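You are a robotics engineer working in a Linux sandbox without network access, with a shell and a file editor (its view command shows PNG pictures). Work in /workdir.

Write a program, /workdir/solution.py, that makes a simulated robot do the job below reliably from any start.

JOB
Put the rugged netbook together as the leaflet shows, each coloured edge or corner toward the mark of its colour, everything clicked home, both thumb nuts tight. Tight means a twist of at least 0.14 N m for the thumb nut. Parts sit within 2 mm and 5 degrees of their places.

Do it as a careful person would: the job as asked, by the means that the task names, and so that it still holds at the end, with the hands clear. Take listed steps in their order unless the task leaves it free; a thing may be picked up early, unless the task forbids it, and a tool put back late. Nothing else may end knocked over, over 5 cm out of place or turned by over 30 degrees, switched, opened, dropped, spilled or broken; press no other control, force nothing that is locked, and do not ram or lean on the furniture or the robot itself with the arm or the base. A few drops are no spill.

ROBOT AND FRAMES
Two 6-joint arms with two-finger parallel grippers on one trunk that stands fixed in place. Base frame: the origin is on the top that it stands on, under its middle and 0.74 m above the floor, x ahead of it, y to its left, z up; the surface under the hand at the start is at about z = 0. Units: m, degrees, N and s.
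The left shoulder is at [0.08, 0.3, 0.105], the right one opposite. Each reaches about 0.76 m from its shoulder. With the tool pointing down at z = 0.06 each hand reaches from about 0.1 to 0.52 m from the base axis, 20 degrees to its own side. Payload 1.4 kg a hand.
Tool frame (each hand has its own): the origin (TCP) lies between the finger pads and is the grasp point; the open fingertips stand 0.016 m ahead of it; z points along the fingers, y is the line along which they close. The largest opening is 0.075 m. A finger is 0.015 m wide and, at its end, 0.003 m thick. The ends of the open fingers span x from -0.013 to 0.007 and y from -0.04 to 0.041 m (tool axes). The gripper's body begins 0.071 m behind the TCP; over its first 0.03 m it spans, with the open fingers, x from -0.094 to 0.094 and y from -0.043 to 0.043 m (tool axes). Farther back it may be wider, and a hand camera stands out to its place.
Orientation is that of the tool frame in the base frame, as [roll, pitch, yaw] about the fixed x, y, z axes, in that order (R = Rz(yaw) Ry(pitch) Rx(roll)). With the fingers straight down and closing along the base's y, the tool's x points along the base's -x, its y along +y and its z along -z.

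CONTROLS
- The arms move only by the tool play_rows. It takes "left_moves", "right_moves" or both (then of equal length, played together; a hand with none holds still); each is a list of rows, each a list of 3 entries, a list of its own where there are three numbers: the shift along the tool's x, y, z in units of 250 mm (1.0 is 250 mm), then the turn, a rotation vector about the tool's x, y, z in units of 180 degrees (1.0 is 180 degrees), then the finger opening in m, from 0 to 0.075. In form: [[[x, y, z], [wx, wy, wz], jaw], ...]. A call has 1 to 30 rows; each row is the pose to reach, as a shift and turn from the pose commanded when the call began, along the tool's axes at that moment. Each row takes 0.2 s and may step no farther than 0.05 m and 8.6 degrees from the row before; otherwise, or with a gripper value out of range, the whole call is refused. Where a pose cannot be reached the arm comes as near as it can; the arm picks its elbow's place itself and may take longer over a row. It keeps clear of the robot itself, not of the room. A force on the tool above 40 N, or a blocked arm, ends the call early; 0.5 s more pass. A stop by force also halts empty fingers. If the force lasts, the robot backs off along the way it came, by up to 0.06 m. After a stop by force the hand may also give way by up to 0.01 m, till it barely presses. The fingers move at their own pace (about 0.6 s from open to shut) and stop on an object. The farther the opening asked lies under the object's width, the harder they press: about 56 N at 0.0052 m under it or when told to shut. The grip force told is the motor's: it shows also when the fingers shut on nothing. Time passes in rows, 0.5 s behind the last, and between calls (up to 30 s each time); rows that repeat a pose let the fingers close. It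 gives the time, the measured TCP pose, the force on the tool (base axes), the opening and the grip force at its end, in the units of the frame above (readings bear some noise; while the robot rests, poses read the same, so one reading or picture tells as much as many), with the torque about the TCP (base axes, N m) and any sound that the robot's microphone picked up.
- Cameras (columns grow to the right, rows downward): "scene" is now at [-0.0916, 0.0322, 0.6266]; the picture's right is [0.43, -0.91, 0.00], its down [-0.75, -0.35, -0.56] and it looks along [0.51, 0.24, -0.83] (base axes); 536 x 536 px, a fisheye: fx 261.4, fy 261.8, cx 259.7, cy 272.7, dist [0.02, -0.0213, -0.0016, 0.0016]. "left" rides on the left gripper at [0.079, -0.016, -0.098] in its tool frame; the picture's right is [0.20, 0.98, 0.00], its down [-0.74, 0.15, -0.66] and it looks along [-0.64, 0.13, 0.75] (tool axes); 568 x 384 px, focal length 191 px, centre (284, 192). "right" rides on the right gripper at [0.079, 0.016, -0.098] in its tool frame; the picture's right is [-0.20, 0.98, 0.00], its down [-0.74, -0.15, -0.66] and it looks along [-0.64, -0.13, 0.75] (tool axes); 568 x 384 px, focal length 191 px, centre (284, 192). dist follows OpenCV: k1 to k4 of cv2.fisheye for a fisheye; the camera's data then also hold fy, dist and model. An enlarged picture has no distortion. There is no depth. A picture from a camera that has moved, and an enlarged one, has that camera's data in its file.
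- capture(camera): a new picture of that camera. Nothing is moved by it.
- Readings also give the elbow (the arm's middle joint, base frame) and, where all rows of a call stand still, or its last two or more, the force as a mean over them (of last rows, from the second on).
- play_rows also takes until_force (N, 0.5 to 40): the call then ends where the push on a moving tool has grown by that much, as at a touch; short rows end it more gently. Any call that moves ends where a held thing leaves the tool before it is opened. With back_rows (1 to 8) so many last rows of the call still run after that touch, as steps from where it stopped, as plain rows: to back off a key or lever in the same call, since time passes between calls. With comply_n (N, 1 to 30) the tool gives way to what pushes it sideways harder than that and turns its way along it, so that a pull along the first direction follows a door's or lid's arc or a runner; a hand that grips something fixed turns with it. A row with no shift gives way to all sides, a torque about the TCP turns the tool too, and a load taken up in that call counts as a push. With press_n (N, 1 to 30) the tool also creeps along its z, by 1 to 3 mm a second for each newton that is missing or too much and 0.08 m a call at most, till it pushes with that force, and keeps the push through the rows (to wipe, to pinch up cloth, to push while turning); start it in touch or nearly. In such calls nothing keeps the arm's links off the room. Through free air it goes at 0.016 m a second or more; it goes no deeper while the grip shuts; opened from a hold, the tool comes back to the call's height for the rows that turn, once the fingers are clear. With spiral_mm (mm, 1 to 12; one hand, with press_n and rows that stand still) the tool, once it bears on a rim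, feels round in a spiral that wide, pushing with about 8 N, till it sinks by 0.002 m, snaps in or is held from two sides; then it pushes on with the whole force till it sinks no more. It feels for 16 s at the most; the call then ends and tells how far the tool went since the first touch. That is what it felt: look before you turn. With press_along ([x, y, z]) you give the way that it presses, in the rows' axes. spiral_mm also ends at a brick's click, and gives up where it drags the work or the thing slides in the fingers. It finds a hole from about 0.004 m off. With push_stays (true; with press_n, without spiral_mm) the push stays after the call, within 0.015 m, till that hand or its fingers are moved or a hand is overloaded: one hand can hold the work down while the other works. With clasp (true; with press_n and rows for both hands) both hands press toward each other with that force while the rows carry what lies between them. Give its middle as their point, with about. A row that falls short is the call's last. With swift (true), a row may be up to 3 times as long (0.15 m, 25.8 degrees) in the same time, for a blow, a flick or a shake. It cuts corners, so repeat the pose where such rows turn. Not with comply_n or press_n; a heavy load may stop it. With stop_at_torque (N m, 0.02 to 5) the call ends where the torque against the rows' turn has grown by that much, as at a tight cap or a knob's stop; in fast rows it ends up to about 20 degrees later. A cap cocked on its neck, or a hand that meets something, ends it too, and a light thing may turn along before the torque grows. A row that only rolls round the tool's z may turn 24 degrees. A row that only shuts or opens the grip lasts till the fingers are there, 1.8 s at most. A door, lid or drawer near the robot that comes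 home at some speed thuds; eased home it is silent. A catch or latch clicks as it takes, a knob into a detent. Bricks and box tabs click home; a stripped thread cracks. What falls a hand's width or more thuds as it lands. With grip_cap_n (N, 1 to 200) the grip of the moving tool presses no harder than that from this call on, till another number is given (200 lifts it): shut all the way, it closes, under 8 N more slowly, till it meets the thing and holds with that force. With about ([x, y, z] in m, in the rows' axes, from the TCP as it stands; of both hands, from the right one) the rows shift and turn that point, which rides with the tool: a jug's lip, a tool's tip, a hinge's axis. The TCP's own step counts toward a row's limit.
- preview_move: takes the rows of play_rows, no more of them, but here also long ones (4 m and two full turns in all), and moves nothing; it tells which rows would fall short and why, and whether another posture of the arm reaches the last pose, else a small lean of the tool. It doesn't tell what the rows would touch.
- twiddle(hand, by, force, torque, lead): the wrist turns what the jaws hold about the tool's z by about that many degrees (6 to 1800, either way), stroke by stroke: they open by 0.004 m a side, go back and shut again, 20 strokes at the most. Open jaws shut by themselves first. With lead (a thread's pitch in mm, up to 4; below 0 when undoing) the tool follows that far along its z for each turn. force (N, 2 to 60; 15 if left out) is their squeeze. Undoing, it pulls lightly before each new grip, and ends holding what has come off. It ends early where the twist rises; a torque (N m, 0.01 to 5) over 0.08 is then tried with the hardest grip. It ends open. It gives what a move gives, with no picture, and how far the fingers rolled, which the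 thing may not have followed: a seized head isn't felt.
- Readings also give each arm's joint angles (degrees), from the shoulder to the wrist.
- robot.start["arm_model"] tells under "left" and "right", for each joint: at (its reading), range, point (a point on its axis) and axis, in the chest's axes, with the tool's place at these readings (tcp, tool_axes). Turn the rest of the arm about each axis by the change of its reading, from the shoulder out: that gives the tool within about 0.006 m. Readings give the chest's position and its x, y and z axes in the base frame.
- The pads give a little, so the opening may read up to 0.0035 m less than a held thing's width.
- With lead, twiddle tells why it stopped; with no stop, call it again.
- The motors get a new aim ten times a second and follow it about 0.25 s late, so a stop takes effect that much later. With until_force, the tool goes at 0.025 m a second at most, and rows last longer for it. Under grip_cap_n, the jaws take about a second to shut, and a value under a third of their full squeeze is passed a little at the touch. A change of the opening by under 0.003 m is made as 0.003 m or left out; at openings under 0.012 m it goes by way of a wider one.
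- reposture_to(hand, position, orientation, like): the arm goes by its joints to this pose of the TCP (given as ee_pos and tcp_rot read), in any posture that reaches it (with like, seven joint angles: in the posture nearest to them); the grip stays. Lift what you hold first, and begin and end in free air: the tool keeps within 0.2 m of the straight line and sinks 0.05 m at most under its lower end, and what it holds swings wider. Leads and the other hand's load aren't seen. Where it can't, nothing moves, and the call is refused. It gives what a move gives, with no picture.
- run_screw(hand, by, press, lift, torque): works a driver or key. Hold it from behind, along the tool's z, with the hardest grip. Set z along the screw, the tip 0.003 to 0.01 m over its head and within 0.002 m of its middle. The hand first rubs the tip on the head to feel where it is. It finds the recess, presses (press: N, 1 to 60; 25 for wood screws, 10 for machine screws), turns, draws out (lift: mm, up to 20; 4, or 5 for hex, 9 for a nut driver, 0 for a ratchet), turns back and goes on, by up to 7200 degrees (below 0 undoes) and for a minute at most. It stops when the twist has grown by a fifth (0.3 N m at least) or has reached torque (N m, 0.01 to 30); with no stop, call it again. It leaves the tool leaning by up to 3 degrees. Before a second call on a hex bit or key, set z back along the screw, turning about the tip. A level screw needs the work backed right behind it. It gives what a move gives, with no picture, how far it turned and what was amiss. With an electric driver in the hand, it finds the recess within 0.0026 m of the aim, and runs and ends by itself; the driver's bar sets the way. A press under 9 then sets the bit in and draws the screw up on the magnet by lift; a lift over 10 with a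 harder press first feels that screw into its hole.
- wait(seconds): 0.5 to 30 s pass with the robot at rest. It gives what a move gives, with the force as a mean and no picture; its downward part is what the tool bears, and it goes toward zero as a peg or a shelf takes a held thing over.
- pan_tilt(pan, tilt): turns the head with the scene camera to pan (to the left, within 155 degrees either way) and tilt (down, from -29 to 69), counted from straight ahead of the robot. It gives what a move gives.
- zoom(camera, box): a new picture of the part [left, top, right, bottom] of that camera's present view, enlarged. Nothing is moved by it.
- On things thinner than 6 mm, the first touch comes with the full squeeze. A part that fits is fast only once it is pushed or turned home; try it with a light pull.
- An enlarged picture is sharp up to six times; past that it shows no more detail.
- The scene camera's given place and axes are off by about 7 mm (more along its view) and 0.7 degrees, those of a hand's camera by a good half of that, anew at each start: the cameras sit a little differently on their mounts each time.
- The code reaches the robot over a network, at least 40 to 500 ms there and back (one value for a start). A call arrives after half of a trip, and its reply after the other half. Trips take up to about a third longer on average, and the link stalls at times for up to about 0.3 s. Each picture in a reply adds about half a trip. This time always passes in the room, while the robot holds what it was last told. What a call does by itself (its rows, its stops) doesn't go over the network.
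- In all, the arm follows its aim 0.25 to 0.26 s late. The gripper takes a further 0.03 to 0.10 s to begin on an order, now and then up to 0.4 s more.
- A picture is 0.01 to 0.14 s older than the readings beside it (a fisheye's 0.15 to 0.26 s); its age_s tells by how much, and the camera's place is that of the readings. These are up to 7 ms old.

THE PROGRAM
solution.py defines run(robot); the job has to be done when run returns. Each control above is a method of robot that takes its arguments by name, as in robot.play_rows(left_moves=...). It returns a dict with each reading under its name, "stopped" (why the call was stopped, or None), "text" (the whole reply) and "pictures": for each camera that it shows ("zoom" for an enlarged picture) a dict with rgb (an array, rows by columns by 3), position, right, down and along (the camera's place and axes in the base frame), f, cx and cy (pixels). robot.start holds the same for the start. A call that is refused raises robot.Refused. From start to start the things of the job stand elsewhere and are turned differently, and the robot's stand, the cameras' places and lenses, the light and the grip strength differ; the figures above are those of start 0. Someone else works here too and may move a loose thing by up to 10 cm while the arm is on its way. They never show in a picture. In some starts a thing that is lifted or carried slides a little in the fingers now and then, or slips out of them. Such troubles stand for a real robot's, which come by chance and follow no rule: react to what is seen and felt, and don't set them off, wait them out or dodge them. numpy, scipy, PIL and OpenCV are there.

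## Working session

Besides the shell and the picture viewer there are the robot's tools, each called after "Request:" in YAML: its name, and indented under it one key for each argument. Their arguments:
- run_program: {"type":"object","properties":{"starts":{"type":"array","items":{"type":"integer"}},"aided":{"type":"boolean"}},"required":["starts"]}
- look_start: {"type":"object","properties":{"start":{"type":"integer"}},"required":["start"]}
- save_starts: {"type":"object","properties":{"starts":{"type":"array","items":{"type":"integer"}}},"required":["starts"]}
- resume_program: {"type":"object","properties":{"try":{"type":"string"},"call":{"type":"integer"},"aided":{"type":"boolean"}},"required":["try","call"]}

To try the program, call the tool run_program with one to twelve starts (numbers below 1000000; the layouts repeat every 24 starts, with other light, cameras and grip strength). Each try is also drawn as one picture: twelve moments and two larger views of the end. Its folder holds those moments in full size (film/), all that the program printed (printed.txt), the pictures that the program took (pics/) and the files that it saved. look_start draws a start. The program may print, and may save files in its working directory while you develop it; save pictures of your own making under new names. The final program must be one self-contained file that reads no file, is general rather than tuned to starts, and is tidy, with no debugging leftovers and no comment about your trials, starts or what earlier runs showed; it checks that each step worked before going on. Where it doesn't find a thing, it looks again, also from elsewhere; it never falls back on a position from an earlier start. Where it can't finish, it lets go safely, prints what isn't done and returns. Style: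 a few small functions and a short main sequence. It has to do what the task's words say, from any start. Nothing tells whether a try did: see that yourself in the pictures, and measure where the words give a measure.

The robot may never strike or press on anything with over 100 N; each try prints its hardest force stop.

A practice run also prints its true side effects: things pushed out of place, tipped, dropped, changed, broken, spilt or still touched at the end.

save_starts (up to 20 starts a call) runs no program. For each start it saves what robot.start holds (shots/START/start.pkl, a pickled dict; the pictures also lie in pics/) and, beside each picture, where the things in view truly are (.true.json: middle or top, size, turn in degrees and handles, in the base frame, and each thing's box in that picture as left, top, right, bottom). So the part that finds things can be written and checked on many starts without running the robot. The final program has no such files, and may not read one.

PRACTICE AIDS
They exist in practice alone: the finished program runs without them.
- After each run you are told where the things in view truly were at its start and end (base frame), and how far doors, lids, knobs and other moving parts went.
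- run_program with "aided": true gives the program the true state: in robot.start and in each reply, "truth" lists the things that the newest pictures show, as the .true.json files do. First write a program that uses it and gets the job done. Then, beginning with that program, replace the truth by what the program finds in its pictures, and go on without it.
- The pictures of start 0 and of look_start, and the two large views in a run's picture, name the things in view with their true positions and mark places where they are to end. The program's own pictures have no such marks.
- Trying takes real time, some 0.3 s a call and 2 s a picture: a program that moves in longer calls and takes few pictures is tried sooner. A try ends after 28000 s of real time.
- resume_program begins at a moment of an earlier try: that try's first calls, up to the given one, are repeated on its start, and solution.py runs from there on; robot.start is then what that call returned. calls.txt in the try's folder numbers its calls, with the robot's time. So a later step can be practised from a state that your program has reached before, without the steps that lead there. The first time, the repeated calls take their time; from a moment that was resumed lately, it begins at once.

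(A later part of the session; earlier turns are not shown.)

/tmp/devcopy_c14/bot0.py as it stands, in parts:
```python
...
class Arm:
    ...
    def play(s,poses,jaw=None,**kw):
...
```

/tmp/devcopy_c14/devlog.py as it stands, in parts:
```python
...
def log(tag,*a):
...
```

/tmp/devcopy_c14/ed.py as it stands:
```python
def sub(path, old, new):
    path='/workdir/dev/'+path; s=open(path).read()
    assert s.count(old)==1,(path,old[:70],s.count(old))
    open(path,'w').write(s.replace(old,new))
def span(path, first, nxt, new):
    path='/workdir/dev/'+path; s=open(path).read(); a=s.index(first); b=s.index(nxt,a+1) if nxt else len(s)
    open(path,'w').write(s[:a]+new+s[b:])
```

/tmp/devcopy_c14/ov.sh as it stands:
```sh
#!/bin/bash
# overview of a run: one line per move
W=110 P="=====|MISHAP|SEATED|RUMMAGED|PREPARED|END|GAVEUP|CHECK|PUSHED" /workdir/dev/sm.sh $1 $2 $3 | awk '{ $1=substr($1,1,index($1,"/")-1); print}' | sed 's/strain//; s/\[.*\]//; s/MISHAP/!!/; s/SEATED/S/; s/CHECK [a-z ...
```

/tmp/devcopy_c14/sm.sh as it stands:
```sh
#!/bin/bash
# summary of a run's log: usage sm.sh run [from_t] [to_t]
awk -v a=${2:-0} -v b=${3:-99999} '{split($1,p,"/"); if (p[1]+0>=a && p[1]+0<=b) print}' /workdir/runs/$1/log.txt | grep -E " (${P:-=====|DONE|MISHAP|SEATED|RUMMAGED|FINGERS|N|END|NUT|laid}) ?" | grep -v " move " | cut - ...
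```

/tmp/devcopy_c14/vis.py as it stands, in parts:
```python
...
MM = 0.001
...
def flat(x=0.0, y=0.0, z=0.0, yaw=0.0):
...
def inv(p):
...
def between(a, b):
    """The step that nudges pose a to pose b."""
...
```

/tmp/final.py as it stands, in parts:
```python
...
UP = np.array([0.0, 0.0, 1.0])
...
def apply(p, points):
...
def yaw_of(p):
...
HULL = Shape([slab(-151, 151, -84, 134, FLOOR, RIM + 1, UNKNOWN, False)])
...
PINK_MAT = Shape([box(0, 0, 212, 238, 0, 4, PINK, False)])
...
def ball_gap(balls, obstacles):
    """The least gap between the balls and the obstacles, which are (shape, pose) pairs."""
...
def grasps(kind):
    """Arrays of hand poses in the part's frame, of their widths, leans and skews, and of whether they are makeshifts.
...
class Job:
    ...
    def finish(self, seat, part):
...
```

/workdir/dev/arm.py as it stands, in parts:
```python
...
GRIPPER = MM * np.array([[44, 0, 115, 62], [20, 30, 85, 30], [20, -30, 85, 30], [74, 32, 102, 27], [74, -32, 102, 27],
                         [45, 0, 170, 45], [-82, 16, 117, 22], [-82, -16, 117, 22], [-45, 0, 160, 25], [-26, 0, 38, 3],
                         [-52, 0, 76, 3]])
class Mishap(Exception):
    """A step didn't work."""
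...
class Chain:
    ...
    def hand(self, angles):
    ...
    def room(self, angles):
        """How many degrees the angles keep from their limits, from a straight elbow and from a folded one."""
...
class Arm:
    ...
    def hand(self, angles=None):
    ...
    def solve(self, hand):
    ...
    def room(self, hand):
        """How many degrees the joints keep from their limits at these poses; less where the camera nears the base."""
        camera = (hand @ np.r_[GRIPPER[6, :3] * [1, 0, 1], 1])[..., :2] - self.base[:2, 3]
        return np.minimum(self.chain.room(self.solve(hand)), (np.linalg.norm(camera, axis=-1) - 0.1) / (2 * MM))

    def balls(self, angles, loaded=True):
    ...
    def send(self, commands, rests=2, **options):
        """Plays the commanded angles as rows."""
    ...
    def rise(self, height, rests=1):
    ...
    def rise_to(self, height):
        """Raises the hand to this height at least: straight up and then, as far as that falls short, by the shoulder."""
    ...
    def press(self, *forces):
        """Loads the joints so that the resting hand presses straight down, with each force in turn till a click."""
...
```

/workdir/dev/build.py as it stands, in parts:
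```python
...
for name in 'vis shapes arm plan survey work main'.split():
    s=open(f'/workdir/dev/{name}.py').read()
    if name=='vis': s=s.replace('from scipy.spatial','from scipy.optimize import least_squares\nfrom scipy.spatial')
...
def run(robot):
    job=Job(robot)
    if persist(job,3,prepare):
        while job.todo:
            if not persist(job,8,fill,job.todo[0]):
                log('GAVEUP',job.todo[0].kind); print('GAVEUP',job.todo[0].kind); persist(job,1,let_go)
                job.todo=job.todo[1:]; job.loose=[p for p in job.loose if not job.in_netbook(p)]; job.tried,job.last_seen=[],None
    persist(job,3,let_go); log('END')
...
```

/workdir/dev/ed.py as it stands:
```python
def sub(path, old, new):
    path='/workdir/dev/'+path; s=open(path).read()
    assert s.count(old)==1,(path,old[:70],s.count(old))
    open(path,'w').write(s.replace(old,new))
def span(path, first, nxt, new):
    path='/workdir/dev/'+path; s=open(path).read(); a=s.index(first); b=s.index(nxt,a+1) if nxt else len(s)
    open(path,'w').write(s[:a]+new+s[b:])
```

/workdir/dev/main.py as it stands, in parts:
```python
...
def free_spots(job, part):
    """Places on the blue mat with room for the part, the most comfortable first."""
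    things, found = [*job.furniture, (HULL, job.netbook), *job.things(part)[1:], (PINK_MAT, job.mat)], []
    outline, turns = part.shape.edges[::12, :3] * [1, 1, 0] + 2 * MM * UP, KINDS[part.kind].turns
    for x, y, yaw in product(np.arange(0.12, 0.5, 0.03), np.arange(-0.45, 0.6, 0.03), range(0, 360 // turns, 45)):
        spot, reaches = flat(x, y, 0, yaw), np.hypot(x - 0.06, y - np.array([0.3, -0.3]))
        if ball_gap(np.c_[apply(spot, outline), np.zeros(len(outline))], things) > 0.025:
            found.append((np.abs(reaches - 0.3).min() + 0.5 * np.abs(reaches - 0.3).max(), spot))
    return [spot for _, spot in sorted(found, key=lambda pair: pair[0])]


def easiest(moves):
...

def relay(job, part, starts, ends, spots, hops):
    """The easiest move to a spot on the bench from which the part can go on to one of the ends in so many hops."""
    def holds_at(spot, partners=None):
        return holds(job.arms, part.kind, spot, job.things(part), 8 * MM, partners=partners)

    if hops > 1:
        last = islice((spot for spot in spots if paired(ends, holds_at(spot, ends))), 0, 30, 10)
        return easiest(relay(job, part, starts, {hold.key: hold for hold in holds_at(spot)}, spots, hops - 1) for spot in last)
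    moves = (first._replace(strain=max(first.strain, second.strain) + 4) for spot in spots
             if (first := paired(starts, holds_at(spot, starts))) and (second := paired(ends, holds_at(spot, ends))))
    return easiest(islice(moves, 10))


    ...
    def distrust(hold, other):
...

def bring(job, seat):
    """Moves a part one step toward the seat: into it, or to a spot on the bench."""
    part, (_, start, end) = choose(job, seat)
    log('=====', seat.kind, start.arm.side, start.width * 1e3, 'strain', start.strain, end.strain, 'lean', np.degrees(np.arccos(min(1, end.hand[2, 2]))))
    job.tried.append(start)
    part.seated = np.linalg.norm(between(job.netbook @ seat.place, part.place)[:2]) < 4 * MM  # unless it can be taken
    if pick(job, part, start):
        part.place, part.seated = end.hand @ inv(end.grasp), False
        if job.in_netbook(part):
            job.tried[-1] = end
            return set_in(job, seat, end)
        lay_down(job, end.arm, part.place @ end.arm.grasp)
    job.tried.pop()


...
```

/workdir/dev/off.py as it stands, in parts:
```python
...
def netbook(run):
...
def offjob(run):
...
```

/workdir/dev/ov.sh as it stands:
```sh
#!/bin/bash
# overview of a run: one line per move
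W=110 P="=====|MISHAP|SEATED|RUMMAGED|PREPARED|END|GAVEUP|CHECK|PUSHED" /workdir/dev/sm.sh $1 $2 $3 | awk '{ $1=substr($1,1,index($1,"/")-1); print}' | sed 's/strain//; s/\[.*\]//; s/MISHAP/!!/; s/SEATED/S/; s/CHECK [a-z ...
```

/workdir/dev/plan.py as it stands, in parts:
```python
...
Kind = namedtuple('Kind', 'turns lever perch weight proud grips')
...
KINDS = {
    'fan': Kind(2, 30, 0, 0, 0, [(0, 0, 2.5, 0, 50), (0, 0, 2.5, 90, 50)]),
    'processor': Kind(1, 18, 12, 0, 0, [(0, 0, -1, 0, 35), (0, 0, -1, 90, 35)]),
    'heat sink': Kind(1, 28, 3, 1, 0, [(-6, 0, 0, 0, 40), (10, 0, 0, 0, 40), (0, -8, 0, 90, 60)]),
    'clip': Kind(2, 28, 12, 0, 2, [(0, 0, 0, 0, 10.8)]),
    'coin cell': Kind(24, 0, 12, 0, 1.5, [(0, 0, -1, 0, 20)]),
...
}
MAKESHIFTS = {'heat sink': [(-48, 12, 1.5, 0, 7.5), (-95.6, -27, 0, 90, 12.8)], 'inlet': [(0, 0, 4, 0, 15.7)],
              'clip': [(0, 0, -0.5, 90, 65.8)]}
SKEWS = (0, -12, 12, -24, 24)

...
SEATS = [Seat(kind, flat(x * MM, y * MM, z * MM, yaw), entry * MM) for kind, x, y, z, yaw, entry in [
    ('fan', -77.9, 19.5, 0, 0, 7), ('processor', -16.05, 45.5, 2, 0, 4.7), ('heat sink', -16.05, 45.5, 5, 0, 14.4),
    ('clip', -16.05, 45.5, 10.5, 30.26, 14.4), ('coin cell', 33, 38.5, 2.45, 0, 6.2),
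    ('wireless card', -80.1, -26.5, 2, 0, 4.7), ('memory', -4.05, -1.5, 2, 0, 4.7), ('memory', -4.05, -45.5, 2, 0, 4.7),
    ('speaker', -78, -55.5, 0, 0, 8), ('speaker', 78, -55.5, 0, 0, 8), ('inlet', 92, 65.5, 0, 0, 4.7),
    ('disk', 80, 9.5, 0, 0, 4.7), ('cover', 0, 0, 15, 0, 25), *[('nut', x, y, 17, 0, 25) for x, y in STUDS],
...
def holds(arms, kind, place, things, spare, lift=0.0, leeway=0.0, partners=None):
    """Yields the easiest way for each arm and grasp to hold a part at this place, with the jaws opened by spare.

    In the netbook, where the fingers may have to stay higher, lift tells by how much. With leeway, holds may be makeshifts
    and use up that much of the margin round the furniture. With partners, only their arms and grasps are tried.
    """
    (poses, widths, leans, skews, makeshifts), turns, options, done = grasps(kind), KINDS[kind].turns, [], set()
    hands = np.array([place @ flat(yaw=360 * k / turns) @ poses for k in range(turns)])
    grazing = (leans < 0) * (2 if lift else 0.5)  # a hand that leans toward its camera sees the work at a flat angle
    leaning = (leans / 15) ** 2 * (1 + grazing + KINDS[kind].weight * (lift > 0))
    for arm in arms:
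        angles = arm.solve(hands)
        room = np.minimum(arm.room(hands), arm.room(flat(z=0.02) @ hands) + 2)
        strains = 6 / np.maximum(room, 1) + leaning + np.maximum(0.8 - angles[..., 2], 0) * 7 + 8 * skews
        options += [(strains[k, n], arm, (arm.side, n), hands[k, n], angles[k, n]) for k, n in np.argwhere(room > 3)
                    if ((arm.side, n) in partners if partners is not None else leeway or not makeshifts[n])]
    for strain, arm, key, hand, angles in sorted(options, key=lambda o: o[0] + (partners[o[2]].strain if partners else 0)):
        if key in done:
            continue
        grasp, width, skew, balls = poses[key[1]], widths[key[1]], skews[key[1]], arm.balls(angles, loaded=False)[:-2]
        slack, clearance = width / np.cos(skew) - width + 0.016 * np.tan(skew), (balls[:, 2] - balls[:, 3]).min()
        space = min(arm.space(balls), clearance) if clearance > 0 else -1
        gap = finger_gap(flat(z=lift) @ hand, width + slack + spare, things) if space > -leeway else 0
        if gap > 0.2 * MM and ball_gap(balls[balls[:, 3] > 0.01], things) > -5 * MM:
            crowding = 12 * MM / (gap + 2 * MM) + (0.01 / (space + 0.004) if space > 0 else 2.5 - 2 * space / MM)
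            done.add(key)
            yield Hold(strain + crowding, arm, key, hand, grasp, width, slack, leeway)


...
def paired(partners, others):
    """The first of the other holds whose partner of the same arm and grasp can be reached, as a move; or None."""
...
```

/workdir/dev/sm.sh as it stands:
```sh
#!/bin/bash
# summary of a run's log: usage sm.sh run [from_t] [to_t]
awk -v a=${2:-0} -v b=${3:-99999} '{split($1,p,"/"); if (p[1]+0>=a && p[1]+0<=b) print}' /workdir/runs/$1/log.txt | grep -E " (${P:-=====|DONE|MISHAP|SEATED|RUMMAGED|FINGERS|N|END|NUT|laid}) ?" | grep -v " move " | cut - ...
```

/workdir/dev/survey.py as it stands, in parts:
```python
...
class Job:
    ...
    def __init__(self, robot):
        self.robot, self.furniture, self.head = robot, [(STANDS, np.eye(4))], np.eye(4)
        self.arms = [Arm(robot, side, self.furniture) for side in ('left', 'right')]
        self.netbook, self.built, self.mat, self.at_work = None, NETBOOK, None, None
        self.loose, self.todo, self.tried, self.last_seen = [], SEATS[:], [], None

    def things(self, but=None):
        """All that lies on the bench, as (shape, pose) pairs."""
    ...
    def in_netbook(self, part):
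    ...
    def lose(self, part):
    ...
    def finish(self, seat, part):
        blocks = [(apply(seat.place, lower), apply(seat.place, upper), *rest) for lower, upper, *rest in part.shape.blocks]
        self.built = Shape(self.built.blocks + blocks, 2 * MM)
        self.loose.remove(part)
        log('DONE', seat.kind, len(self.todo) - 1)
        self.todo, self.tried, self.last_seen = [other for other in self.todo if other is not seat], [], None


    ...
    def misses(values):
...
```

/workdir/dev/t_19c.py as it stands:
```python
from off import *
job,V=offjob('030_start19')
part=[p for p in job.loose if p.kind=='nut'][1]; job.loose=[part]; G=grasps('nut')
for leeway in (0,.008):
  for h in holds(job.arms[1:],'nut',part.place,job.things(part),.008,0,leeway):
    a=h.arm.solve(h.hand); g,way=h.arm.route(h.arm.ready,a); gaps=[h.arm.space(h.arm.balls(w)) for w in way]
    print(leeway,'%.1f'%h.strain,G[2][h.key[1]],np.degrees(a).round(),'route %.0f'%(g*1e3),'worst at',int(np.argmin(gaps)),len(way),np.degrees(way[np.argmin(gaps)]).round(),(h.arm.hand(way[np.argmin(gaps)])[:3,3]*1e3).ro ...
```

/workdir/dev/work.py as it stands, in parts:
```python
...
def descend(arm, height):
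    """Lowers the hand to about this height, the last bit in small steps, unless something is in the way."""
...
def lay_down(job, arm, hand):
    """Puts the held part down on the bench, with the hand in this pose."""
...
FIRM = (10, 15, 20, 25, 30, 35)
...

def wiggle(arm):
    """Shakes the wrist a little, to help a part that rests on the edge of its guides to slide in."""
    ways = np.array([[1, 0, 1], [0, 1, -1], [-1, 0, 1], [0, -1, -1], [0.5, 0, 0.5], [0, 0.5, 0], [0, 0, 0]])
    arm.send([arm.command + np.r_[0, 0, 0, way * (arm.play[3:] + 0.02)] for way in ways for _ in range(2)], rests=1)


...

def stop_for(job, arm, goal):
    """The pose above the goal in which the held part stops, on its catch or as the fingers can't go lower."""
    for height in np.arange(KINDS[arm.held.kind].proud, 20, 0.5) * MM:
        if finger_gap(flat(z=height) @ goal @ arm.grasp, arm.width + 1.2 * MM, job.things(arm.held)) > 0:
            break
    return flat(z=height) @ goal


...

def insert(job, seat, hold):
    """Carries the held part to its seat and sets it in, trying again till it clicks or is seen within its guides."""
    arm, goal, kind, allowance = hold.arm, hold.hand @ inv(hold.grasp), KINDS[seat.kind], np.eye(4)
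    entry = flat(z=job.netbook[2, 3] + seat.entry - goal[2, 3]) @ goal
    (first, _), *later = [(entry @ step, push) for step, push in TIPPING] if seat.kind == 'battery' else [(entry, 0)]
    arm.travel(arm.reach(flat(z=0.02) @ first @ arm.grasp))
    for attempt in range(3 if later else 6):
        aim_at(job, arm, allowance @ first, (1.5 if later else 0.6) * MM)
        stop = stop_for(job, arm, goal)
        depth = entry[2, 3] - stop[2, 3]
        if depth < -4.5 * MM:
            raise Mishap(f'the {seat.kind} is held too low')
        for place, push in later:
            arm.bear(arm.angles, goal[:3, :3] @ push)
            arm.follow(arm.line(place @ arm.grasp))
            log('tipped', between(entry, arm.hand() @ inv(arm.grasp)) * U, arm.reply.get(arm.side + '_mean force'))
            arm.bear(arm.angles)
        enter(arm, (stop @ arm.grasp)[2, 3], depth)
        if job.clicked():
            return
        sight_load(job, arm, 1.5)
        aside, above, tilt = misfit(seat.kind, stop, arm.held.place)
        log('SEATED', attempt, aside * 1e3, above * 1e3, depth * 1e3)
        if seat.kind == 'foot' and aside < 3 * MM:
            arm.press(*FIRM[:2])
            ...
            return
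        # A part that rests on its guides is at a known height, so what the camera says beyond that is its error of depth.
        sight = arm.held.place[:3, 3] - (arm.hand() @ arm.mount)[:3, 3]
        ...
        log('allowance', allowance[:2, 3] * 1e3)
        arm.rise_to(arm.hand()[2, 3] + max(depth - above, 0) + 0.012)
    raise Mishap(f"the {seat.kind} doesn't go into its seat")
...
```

```bash
cd /workdir/dev && mkdir -p ../backup/c15a && cp vis.py shapes.py arm.py plan.py survey.py work.py main.py ../backup/c15a/ && cat > /tmp/e1.py <<'EOF'
import sys; sys.path.insert(0,'/workdir/dev')
from ed import *
# 3: heading limit
sub('arm.py','''        """How many degrees the joints keep from their limits at these poses; less where the camera nears the base."""
        camera = (hand @ np.r_[GRIPPER[6, :3] * [1, 0, 1], 1])[..., :2] - self.base[:2, 3]
        return np.minimum(self.chain.room(self.solve(hand)), (np.linalg.norm(camera, axis=-1) - 0.1) / (2 * MM))
''','''        """How many degrees the joints keep from their limits at these poses, and the camera from the arm's base.

        The arm can't swing past the mast, so its heading has a limit there.
        """
        angles, camera = self.solve(hand), (hand @ np.r_[GRIPPER[6, :3] * [1, 0, 1], 1])[..., :2] - self.base[:2, 3]
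        return np.minimum.reduce([self.chain.room(angles), 95 - self.inward * np.degrees(angles[..., 0]),
                                  (np.linalg.norm(camera, axis=-1) - 0.1) / (2 * MM)])
''')
# 2: spare grips
sub('plan.py','''MAKESHIFTS = {'heat sink': [(-48, 12, 1.5, 0, 7.5), (-95.6, -27, 0, 90, 12.8)], 'inlet': [(0, 0, 4, 0, 15.7)],
              'clip': [(0, 0, -0.5, 90, 65.8)]}
''','''MAKESHIFTS = {'heat sink': [(-95.6, -27, 0, 90, 12.8)], 'inlet': [(0, 0, 4, 0, 15.7)], 'clip': [(0, 0, -0.5, 90, 65.8)]}
''')
sub('plan.py','''    'heat sink': Kind(1, 28, 3, 1, 0, [(-6, 0, 0, 0, 40), (10, 0, 0, 0, 40), (0, -8, 0, 90, 60)]),
''','''    'heat sink': Kind(1, 28, 3, 1, 0, [(-6, 0, 0, 0, 40), (10, 0, 0, 0, 40), (0, -8, 0, 90, 60), (7, 0, 2.5, 0, 7.6),
                                       (-48, 12, 1.5, 0, 7.5)]),
''')
sub('plan.py','''    leaning = (leans / 15) ** 2 * (1 + grazing + KINDS[kind].weight * (lift > 0))
''','''    leaning = (leans / 15) ** 2 * (1 + grazing + KINDS[kind].weight * (lift > 0))
    if kind == 'heat sink':  # leaning fingers ride up over its thin plate, and it turns easily in a narrow grip
        leaning += np.where(widths < 0.01, 2.5, (leans / 15) ** 2)
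''')
# 1: relays and distrust
span('main.py','def relay(','def bring(','''def distrust(job, hold):
    """The strain to add to a hold for being like those that have gone wrong at the same place."""
    def likeness(other):
        apart = between(hold.hand, other.hand)
        same_grip = abs(hold.grasp[:3, 1] @ other.grasp[:3, 1]) > 0.7 and abs(hold.width - other.width) < 5 * MM
        near = hold.arm is other.arm and np.linalg.norm(apart[:3]) < 0.06
        return near * (1.5 + 2 * same_grip + 3 * (np.linalg.norm(apart[3:]) < 0.4))

    return sum(map(likeness, job.tried))


def rated(job, found):
    return (hold._replace(strain=hold.strain + distrust(job, hold)) for hold in found)


def by_key(found):
    return {hold.key: hold for hold in found}


def relay(job, part, starts, ends, spots, hops):
    """The easiest move to a spot on the bench from which the part can go on to one of the ends in so many hops."""
    def holds_at(spot, partners=None):
        return rated(job, holds(job.arms, part.kind, spot, job.things(part), 8 * MM, partners=partners))

    if hops > 1:
        last = islice((spot for spot in spots if paired(ends, holds_at(spot, ends))), 0, 30, 10)
        return easiest(relay(job, part, starts, by_key(holds_at(spot)), spots, hops - 1) for spot in last)
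    moves = (first._replace(strain=max(first.strain, second.strain) + 4 + 3 * job.relays) for spot in spots
             if (first := paired(starts, holds_at(spot, starts))) and (second := paired(ends, holds_at(spot, ends))))
    return easiest(islice(moves, 10))


def best_move(job, seat, part, leeway):
    """The easiest move for this part, straight to the seat or by way of the bench; or None."""
    things, (spare, lift) = job.things(part), (3 * MM, 2.3 * MM) if job.in_netbook(part) else (8 * MM, 0)
    goal, proud = job.netbook @ seat.place, (KINDS[seat.kind].proud + 2.3) * MM
    starts = by_key(rated(job, holds(job.arms, seat.kind, part.place, things, spare / 2 if leeway else spare, lift, leeway)))
    ends = by_key(rated(job, holds(job.arms, seat.kind, goal, things, 3 * MM, proud)))
    move = paired(starts, sorted((ends[key] for key in ends if key in starts), key=lambda end: end.strain + starts[end.key].strain))
    log('direct', seat.kind, len(starts), len(ends), move and move.strain)
    if (not move or move.strain > 10) and paired(starts, starts.values()):
        spots = [spot for spot in free_spots(job, part) if np.abs(between(part.place, spot) * [1, 1, 0, 0, 0, 0.1]).max() > 0.05]
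        move = easiest([move, relay(job, part, starts, ends, spots, 1)]) or relay(job, part, starts, ends, spots, 2)
    return move


def choose(job, seat):
    """The part to take for the seat and its move, which may end at a spot on the bench.

    Holds nearer to the furniture are considered only when there are no others, or those have gone wrong again and again.
    """
    parts, options = [part for part in job.loose if part.kind == seat.kind], []
    parts = [part for part in parts if job.in_netbook(part)] or parts
    for leeway in (0, 8 * MM, 22 * MM):
        options += [(part, move) for part in parts if (move := best_move(job, seat, part, leeway))]
        options.sort(key=lambda option: option[1].strain)
        if options and distrust(job, options[0][1].start) < 10:
            break
    if not options:
        job.lose(parts[0])
        raise Mishap(f"no way is found to bring the {seat.kind} to its seat")
    return options[0]


''')
sub('main.py','''        lay_down(job, end.arm, part.place @ end.arm.grasp)
''','''        lay_down(job, end.arm, part.place @ end.arm.grasp)
        job.relays += 1
''')
sub('survey.py','''        self.loose, self.todo, self.tried, self.last_seen = [], SEATS[:], [], None
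''','''        self.loose, self.todo, self.tried, self.relays, self.last_seen = [], SEATS[:], [], 0, None
''')
sub('survey.py','''        self.todo, self.tried, self.last_seen = [other for other in self.todo if other is not seat], [], None
''','''        self.todo, self.tried, self.relays, self.last_seen = [other for other in self.todo if other is not seat], [], 0, None
''')
# 4: entering
span('work.py','def wiggle(','def stop_for(','''def wiggle(arm, reach):
    """Shakes the wrist a little, to help a part that rests on the edge of its guides to slide in."""
    ways = np.array([[1, 0, 1], [0, 1, -1], [-1, 0, 1], [0, -1, -1], [0.5, 0, 0.5], [0, 0.5, 0], [0, 0, 0]])
    arm.send([arm.command + np.r_[0, 0, 0, way * (arm.play[3:] + [reach, reach, 0.02])] for way in ways for _ in range(2)], rests=1)


def enter(arm, level, depth):
    """Lowers the held part into its guides, which begin so far above the hand's level at their bottom.

    Returns the angles at which the hand first came to rest.
    """
    def above():
        return arm.hand()[2, 3] - level

    descend(arm, level + max(depth - 4 * MM, -0.5 * MM))
    touched = arm.angles
    log('touch', above() * 1e3, 'depth', depth * 1e3)
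    for reach in (0.02, 0.04):
        if above() > max(depth - 2 * MM, 2.5 * MM):
            wiggle(arm, reach)
            log('wiggled', above() * 1e3, between(arm.hand(touched), arm.hand()) * U)
    if 2 * MM < above() < depth - 1.5 * MM:
        arm.rise(-above() - 2 * MM, rests=3)
        log('sunk', above() * 1e3)
    if above() > 1.5 * MM:
        arm.press(6)
        log('eased', above() * 1e3)
    if 3 * MM < above() < depth - 5 * MM:
        arm.press(*FIRM[:2])
        log('forced', above() * 1e3)
    return touched


''')
sub('work.py','''    arm, goal, kind, allowance = hold.arm, hold.hand @ inv(hold.grasp), KINDS[seat.kind], np.eye(4)
''','''    arm, goal, kind, allowance, misses = hold.arm, hold.hand @ inv(hold.grasp), KINDS[seat.kind], np.eye(4), []
''')
sub('work.py','''        enter(arm, (stop @ arm.grasp)[2, 3], depth)
''','''        touched = enter(arm, (stop @ arm.grasp)[2, 3], depth)
''')
span('work.py','        # A part that rests on its guides is at a known height','        arm.rise_to(arm.hand()[2, 3] + max(depth - above','''        if not later:
            misses.append((arm.hand(touched) @ inv(arm.grasp) - allowance @ entry)[:2, 3])
            allowance = allowance_for(arm, entry, misses)
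        log('allowance', allowance[:2, 3] * 1e3, np.array(misses[-1:]) * 1e3)
''')
sub('work.py','''def insert(job, seat, hold):''','''def allowance_for(arm, entry, misses):
    """A shift of the aim that makes up for how far the landings so far missed it, and for the camera's error of depth.

    A part that rests on its guides is at a known height, so what the camera says beyond that is this error.
    """
    sight = arm.held.place[:3, 3] - (arm.hand() @ arm.mount)[:3, 3]
    error = np.clip(arm.held.place[2, 3] - entry[2, 3] + 0.5 * MM, -3 * MM, 3 * MM) * (len(misses) % 3 > 0)
    bias = np.clip(misses, -2.5 * MM, 2.5 * MM).sum(0) / (len(misses) + 0.6)
    return flat(*sight[:2] / sight[2] * error - bias)


def insert(job, seat, hold):''')
EOF
python3 /tmp/e1.py && sed -i 's/job.tried,job.last_seen=\[\],None/job.tried,job.relays,job.last_seen=[],0,None/' build.py && time python3 t_19c.py
```

```text
0 5.7 20 [  80.   -3.  126. -107.   11.  -34.] route -6 worst at 21 27 [ 78.  -6. 114. -91.  12. -36.] [  26. -161.   65.]
0 5.7 20 [  80.   -3.  126. -107.   11.  -34.] route -6 worst at 21 27 [ 78.  -6. 114. -91.  12. -36.] [  26. -161.   65.]
0 7.2 30 [  69.    3.  126. -105.   18.  -35.] route 13 worst at 26 27 [  69.    3.  126. -105.   18.  -35.] [  18. -178.    5.]
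0 7.2 30 [  69.    3.  126. -105.   18.  -35.] route 13 worst at 26 27 [  69.    3.  126. -105.   18.  -35.] [  18. -178.    5.]
0 8.2 35 [  67.    9.  124. -104.   20.  -32.] route 11 worst at 26 27 [  67.    9.  124. -104.   20.  -32.] [  18. -178.    5.]
0 8.2 35 [  67.    9.  124. -104.   20.  -32.] route 11 worst at 26 27 [  67.    9.  124. -104.   20.  -32.] [  18. -178.    5.]
0 10.2 40 [  65.   14.  122. -102.   22.  -29.] route 15 worst at 26 27 [  65.   14.  122. -102.   22.  -29.] [  19. -178.    6.]
0 10.2 40 [  65.   14.  122. -102.   22.  -29.] route 15 worst at 26 27 [  65.   14.  122. -102.   22.  -29.] [  19. -178.    6.]
0.008 5.7 20 [  80.   -3.  126. -107.   11.  -34.] route -6 worst at 21 27 [ 78.  -6. 114. -91.  12. -36.] [  26. -161.   65.]
0.008 5.7 20 [  80.   -3.  126. -107.   11.  -34.] route -6 worst at 21 27 [ 78.  -6. 114. -91.  12. -36.] [  26. -161.   65.]
0.008 9.6 25 [  78.    2.  124. -105.   13.  -31.] route -1 worst at 22 27 [ 78.  -5. 115. -89.  13. -31.] [  19. -179.   65.]
0.008 9.6 25 [  78.    2.  124. -105.   13.  -31.] route -1 worst at 22 27 [ 78.  -5. 115. -89.  13. -31.] [  19. -179.   65.]
0.008 20.9 30 [  77.    8.  121. -103.   15.  -28.] route -6 worst at 22 27 [ 77.   0. 114. -88.  15. -28.] [  19. -179.   65.]
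0.008 20.9 30 [  77.    8.  121. -103.   15.  -28.] route -6 worst at 22 27 [ 77.   0. 114. -88.  15. -28.] [  19. -179.   65.]
0.008 8.2 35 [  67.    9.  124. -104.   20.  -32.] route 11 worst at 26 27 [  67.    9.  124. -104.   20.  -32.] [  18. -178.    5.]
0.008 8.2 35 [  67.    9.  124. -104.   20.  -32.] route 11 worst at 26 27 [  67.    9.  124. -104.   20.  -32.] [  18. -178.    5.]
0.008 10.2 40 [  65.   14.  122. -102.   22.  -29.] route 15 worst at 26 27 [  65.   14.  122. -102.   22.  -29.] [  19. -178.    6.]
0.008 10.2 40 [  65.   14.  122. -102.   22.  -29.] route 15 worst at 26 27 [  65.   14.  122. -102.   22.  -29.] [  19. -178.    6.]
real	0m11.588s
user	0m11.322s
sys	0m0.214s
```

```bash
cd /workdir/dev && (timeout 500 python3 t_choose.py 030_start19 > /tmp/c1.txt 2>&1 & timeout 500 python3 t_choose.py 029_start22 > /tmp/c2.txt 2>&1; wait; cat /tmp/c1.txt /tmp/c2.txt)
```

```text
030_start19 fan:l3+4 proc:l1+3 heat:r10+22 clip:r2+2>l2+2/l53 coin:l2+6/l49 wire:l4+6/l49 memo:l1+3/l64 memo:l5+5/l71 spea:l7+2>l4+7(20s) spea:r9+8>r2+3 inle:r3+3>l3+4 disk:l2+2 cove:l1+1 nut:r5+5/245 nut:r7+6/98 batt:l1+3/l41 foot:l2+4/l50 foot:l1+2/l42 foot:l5+3/l47 foot:l9+8>l2+2/l32 177s
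029_start22 fan:l2+3 proc:l1+3 heat:r12+12>r1+3>l2+3(23s) clip:r2+2>l2+2/l41 coin:l3+7/l38 wire:l2+3/l61 memo:l2+3/l47 memo:r1+2>l2+3/l54(16s) spea:l4+4 spea:r5+2 inle:r2+2>l2+3 disk:l2+2 cove:l1+1 nut:r3+5/238 nut:r5+3/245 batt:l2+3/l33 foot:l1+3/l71 foot:l1+2/l36 foot:l3+2/l37 foot:l8+8>l2+2/l27 180s
```

```bash
cd /workdir/dev && for r in 030_start11 030_start46 030_start32; do echo == $r; X=260 ./ov.sh $r | grep -E "!!|RUMM" ; done
```

```text
== 030_start11
1967 battery left 47.4 1.4 2.6 lean 0.0|S 0 0.6 1.8 12.8|C 1.6 8.6 0.8 -|P 4.6 -|C 0.5 3.7 0.6 +|!! the force on the tool passed its limi
2136 foot left 18.0 1.6 1.7 lean 0.0|S 0 0.9 2.5 3.1|S 1 0.5 2.0 3.1|C 4.4 1.1 6.9 -|!! the foot doesn't lie in its seat
== 030_start46
702 wireless card left 30.0 1.5 3.2 lean 0.0|!! the wireless card isn't seen between the fingers
2578 foot left 18.0 1.4 2.4 lean 0.0|S 0 1.4 1.1 3.1|C 2.9 1.7 23.0 -|P 3.3 -|C 3.1 1.2 23.4 -|P 2.7 -|C 4.1 1.8 23.5 -|!! the foot doesn't lie in its seat
== 030_start32
692 coin cell left 20.0 3.1 6.5 lean 15.0|!! the coin cell is held too low
1149 speaker left 15.8 5.1 3.3 lean 5.0|S 0 1.2 7.3 8.0|S 1 1.5 7.8 8.0|S 2 2.1 7.6 8.0|S 3 2.6 7.7 8.0|S 4 2.4 7.8 8.0|S 5 2.9 7.8 8.0|!! the speaker doesn't go into its seat
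```

```bash
cd /workdir/dev && cat > t_19d.py <<'EOF'
from off import *
import main
job,V=offjob('030_start19')
for seat in SEATS[:2]: job.finish(seat,next(p for p in job.loose if p.kind==seat.kind))
seat=SEATS[2]; part=next(p for p in job.loose if p.kind=='heat sink'); print(part.place[:3,3],yaw_of(part.place))
things=job.things(part)
ends=by_key(holds(job.arms,seat.kind,job.netbook@seat.place,things,3*MM,2.3*MM))
starts=by_key(holds(job.arms,seat.kind,part.place,things,8*MM))
G=grasps('heat sink')
def d(h): n=h.key[1]; return '%s w%.0f x%.0f side%.0f lean%d sk%.0f s%.1f'%(h.arm.side[0],h.width*1e3,h.grasp[0,3]*1e3,yaw_of(h.grasp),G[2][n],np.degrees(G[3][n]),h.strain)
print('ends',[d(h) for h in sorted(ends.values(),key=lambda h:h.strain)[:6]]); print('ends r',[d(h) for h in sorted(ends.values(),key=lambda h:h.strain) if h.arm.side=='right'][:6])
print('starts',[d(h) for h in sorted(starts.values(),key=lambda h:h.strain)[:8]])
m=best_move(job,seat,part,0); print(m.strain,d(m.start),d(m.end))
spots=free_spots(job,part); print(len(spots))
for hops in (1,2):
    t=time.time(); m=relay(job,part,starts,ends,spots,hops); print(hops,m and (m.strain,d(m.start),d(m.end),(m.end.hand@inv(m.end.grasp))[:2,3],yaw_of(m.end.hand@inv(m.end.grasp))),time.time()-t)
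EOF
python3 t_19d.py
```

```text
[ 0.38 -0.2   0.  ] -92.54
ends ['l w40 x10 side0 lean0 sk0 s3.0', 'l w40 x-6 side0 lean0 sk0 s3.1', 'l w40 x-7 side0 lean5 sk0 s3.1', 'l w40 x10 side180 lean0 sk0 s3.2', 'l w40 x-6 side180 lean0 sk0 s3.2', 'l w40 x-7 side180 lean-5 sk0 s3.5']
ends r ['r w8 x3 side180 lean-30 sk0 s22.4', 'r w40 x6 side180 lean-30 sk0 s24.0', 'r w8 x3 side180 lean-35 sk0 s26.6', 'r w40 x6 side180 lean-35 sk0 s30.1', 'r w40 x-10 side180 lean-35 sk0 s30.2', 'r w8 x3 side180 lean-40 sk0 s33.3']
starts ['r w40 x10 side180 lean0 sk0 s1.4', 'r w40 x-6 side180 lean0 sk0 s1.4', 'r w60 x0 side90 lean0 sk0 s1.4', 'r w40 x10 side0 lean0 sk0 s1.6', 'r w40 x11 side180 lean5 sk0 s1.7', 'r w40 x-6 side0 lean0 sk0 s1.7', 'r w40 x-5 side180 lean5 sk0 s1.7', 'r w60 x0 side90 lean-5 sk0 s1.7']
32.41646781734646 r w8 x3 side180 lean-30 sk0 s10.0 r w8 x3 side180 lean-30 sk0 s22.4
150
1 (np.float64(36.575904068545185), 'r w40 x10 side180 lean0 sk0 s1.4', 'r w40 x10 side180 lean0 sk0 s1.4', array([ 0.39, -0.3 ]), np.float64(135.0)) 0.4646179676055908
2 (np.float64(6.880762241499337), 'r w40 x10 side180 lean0 sk0 s1.4', 'r w40 x10 side180 lean0 sk0 s1.4', array([ 0.36, -0.3 ]), np.float64(135.0)) 3.3365023136138916
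```

```bash
cd /workdir/dev && cat >> t_19d.py <<'EOF'
print(job.netbook[:3,3],job.mat[:2,3]); print(sorted({(int(round(s[0,3]*1e3)),int(round(s[1,3]*1e3))) for s in spots}))
lends={k:h for k,h in ends.items() if k[0]=='left'}
for s in spots:
    m=paired(lends,holds(job.arms,'heat sink',s,things,8*MM,partners=lends))
    if m:
        r=next(holds(job.arms[1:],'heat sink',s,things,8*MM),None)
        if s[1,3]<.3: print(int(s[0,3]*1e3),int(s[1,3]*1e3),int(yaw_of(s)),'%.1f'%m.strain,'right can:',r and d(r))
print([(p.kind[:4],*(p.place[:2,3]*1e3).round().astype(int).tolist()) for p in job.loose])
EOF
python3 t_19d.py | tail -n +8 | cut -c1-900 | head -30; python3 mont.py ../runs/030_start19/pics/000_scene.png -c 1 2>&1 | tail -1; ls ../runs/030_start19/ ../runs/030_start19/film
```

```text
2 (np.float64(6.880762241499337), 'r w40 x10 side180 lean0 sk0 s1.4', 'r w40 x10 side180 lean0 sk0 s1.4', array([ 0.36, -0.3 ]), np.float64(135.0)) 2.5004169940948486
[0.23 0.2  0.02] [ 0.26 -0.1 ]
[(180, -360), (180, -330), (210, -360), (210, -330), (240, -360), (240, -330), (240, -300), (270, -360), (270, -330), (270, -300), (300, -360), (300, -330), (300, -300), (330, -360), (330, -330), (330, -300), (330, -270), (360, -360), (360, -330), (360, -300), (360, -270), (390, -360), (390, -330), (390, -300), (390, -270), (420, -360), (420, -330), (420, -300), (420, -270), (420, -240), (420, -210), (420, -180), (420, -150), (450, -360), (450, -330), (450, -300), (450, -270), (450, -240), (450, -210), (450, -180), (450, -150), (450, 480), (450, 510), (450, 540), (450, 570), (480, -360), (480, -330), (480, -300), (480, -270), (480, -240), (480, -210), (480, -180), (480, -150), (480, -120), (480, 480), (480, 510)]
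449 -210 -90 62.7 right can: r w40 x10 side180 lean0 sk0 s1.5
[('nut', 178, -269), ('nut', 22, -176), ('disk', 427, 219), ('coin', 188, -138), ('foot', 431, 387), ('foot', 306, 438), ('foot', 537, 624), ('spea', 443, -39), ('batt', 357, 501), ('clip', 205, -193), ('spea', 573, -103), ('inle', 407, 41), ('wire', 187, -78), ('memo', 253, -27), ('memo', 255, -132), ('foot', 528, 566), ('heat', 378, -199), ('cove', 120, 560)]
../runs/030_start19/:
calls.txt
film
film.png
log.txt
meta.pkl
ov
pics
printed.txt
solution.py
texts.txt
views.pkl

../runs/030_start19/film:
00_0s.png
01_87s.png
02_245s.png
03_395s.png
04_778s.png
05_1196s.png
06_1641s.png
07_2241s.png
08_3064s.png
09_3579s.png
10_4183s.png
11_4884s.png
```

```bash
cd /workdir/dev && cat > t_19e.py <<'EOF'
from off import *
job,V=offjob('030_start19')
for seat in SEATS[:2]: job.finish(seat,next(p for p in job.loose if p.kind==seat.kind))
seat=SEATS[2]; part=next(p for p in job.loose if p.kind=='heat sink')
things=job.things(part)
ends=by_key(holds(job.arms[:1],seat.kind,job.netbook@seat.place,things,3*MM,2.3*MM))
starts=by_key(holds(job.arms,seat.kind,part.place,things,8*MM))
G=grasps('heat sink')
def d(h): n=h.key[1]; return '%s w%.0f x%.0f side%.0f lean%d sk%.0f s%.1f'%(h.arm.side[0],h.width*1e3,h.grasp[0,3]*1e3,yaw_of(h.grasp),G[2][n],np.degrees(G[3][n]),h.strain)
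obst=[*job.furniture,(HULL,job.netbook),*things[1:],(PINK_MAT,job.mat)]
outline=part.shape.edges[::12,:3]*[1,1,0]+2*MM*UP; rows=[]; t=time.time()
for x,y,yaw in product(np.arange(.09,.52,.015),np.arange(-.24,.3,.03),range(0,360,45)):
    s=flat(x,y,0,yaw); g=ball_gap(np.c_[apply(s,outline),np.zeros(len(outline))],obst)
    if g>.004:
        a=paired(starts,holds(job.arms,'heat sink',s,things,8*MM,partners=starts))
        b=a and paired(ends,holds(job.arms,'heat sink',s,things,8*MM,partners=ends))
        if b: rows.append((max(a.strain,b.strain),'%d %d %d gap %.0f'%(x*1e3,y*1e3,yaw,g*1e3),d(a.end),d(b.end)))
for r in sorted(rows)[:12]: print('%.1f'%r[0],*r[1:],sep=' | ')
print(time.time()-t)
EOF
timeout 400 python3 t_19e.py
```

```text
4.7 | 105 -120 0 gap 5 | r w40 x10 side0 lean0 sk0 s2.5 | l w40 x10 side0 lean0 sk0 s1.7
4.7 | 90 -120 0 gap 15 | r w40 x10 side0 lean0 sk0 s2.8 | l w40 x10 side0 lean0 sk0 s1.7
4.9 | 120 0 270 gap 16 | r w40 x10 side180 lean0 sk0 s1.8 | l w40 x10 side0 lean0 sk0 s1.8
4.9 | 120 -30 270 gap 16 | r w40 x10 side180 lean0 sk0 s1.8 | l w40 x10 side0 lean0 sk0 s1.8
4.9 | 120 -60 270 gap 16 | r w40 x10 side180 lean0 sk0 s1.8 | l w40 x10 side0 lean0 sk0 s1.9
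5.1 | 120 -90 270 gap 16 | r w40 x-6 side180 lean0 sk0 s1.7 | l w40 x10 side0 lean0 sk0 s2.1
5.3 | 105 -90 270 gap 9 | r w40 x-6 side180 lean0 sk0 s2.5 | l w40 x10 side0 lean0 sk0 s2.3
5.4 | 105 89 315 gap 12 | r w40 x-6 side180 lean0 sk0 s3.9 | l w40 x-6 side0 lean0 sk0 s2.2
5.4 | 120 -120 270 gap 16 | r w40 x-6 side180 lean0 sk0 s2.0 | l w60 x0 side90 lean0 sk0 s1.7
5.5 | 105 -120 270 gap 10 | r w40 x-6 side180 lean0 sk0 s2.8 | l w60 x0 side90 lean0 sk0 s1.7
5.6 | 105 60 270 gap 27 | r w40 x10 side180 lean0 sk0 s2.6 | l w40 x10 side0 lean0 sk0 s2.5
5.6 | 105 30 270 gap 28 | r w40 x10 side180 lean0 sk0 s2.6 | l w40 x10 side0 lean0 sk0 s2.5
12.101294994354248
```

```bash
cd /workdir/dev && cat > /tmp/e2.py <<'EOF'
import sys; sys.path.insert(0,'/workdir/dev')
from ed import *
span('main.py','    for x, y, yaw in product(np.arange(0.12, 0.5, 0.03)','    return [spot for _, spot in sorted(found','''    for x, y, yaw in product(np.r_[0.105, 0.135, 0.12:0.5:0.03], np.arange(-0.45, 0.6, 0.03), range(0, 360 // turns, 45)):
        spot, reaches = flat(x, y, 0, yaw), np.hypot(x - 0.06, y - np.array([0.3, -0.3]))
        gap = ball_gap(np.c_[apply(spot, outline), np.zeros(len(outline))], things)
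        if gap > 0.014:
            found.append((np.abs(reaches - 0.3).min() + 0.5 * np.abs(reaches - 0.3).max() + 10 * max(0.027 - gap, 0), spot))
''')
EOF
python3 /tmp/e2.py; (timeout 500 python3 t_choose.py 030_start19 > /tmp/c1.txt 2>&1 & timeout 500 python3 t_choose.py 029_start22 > /tmp/c2.txt 2>&1; wait; cat /tmp/c1.txt /tmp/c2.txt)
```

```text
030_start19 fan:l3+4 proc:l1+3 heat:r1+2>l2+3(16s) clip:r2+2>l2+2/l53 coin:l2+6/l49 wire:l4+6/l49 memo:l1+3/l64 memo:l5+5/l71 spea:r2+3>l4+7(17s) spea:r9+8>l2+2 inle:r3+3>l3+4 disk:l2+2 cove:l1+1 nut:r5+5/245 nut:r7+6/98 batt:l1+3/l41 foot:l2+4/l50 foot:l1+2/l42 foot:l5+3/l47 foot:l9+8>l2+2/l32 147s
029_start22 fan:l2+3 proc:l1+3 heat:r12+12>l2+3(16s) clip:r2+2>l2+2/l41 coin:l3+7/l38 wire:l2+3/l61 memo:l2+3/l47 memo:r1+2>l2+3/l54 spea:l4+4 spea:r5+2 inle:r2+2>l2+3 disk:l2+2 cove:l1+1 nut:r3+5/238 nut:r5+3/245 batt:l2+3/l33 foot:l1+3/l71 foot:l1+2/l36 foot:l3+2/l37 foot:l8+8>l2+2/l27 144s
```

```bash
cd /workdir/dev && python3 build.py final /tmp/final.py && python3 build.py logged /workdir/solution.py
python3 - <<'EOF'
import sys; sys.path.insert(0,'/workdir/dev')
from off import *
# dry check of the new helper
class A: pass
a=A(); a.held=A(); a.held.place=flat(.2,.2,.034); a.hand=lambda: flat(.2,.2,.036); a.mount=flat(-.08,0,.11)
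print(allowance_for(a,flat(.2,.2,.033),[np.array([.001,-.004])])[:3,3]*1e3)
EOF
```

```text
1896 lines; longest 132
1976 lines; longest 155
[-1.7   1.56  0.  ]
```

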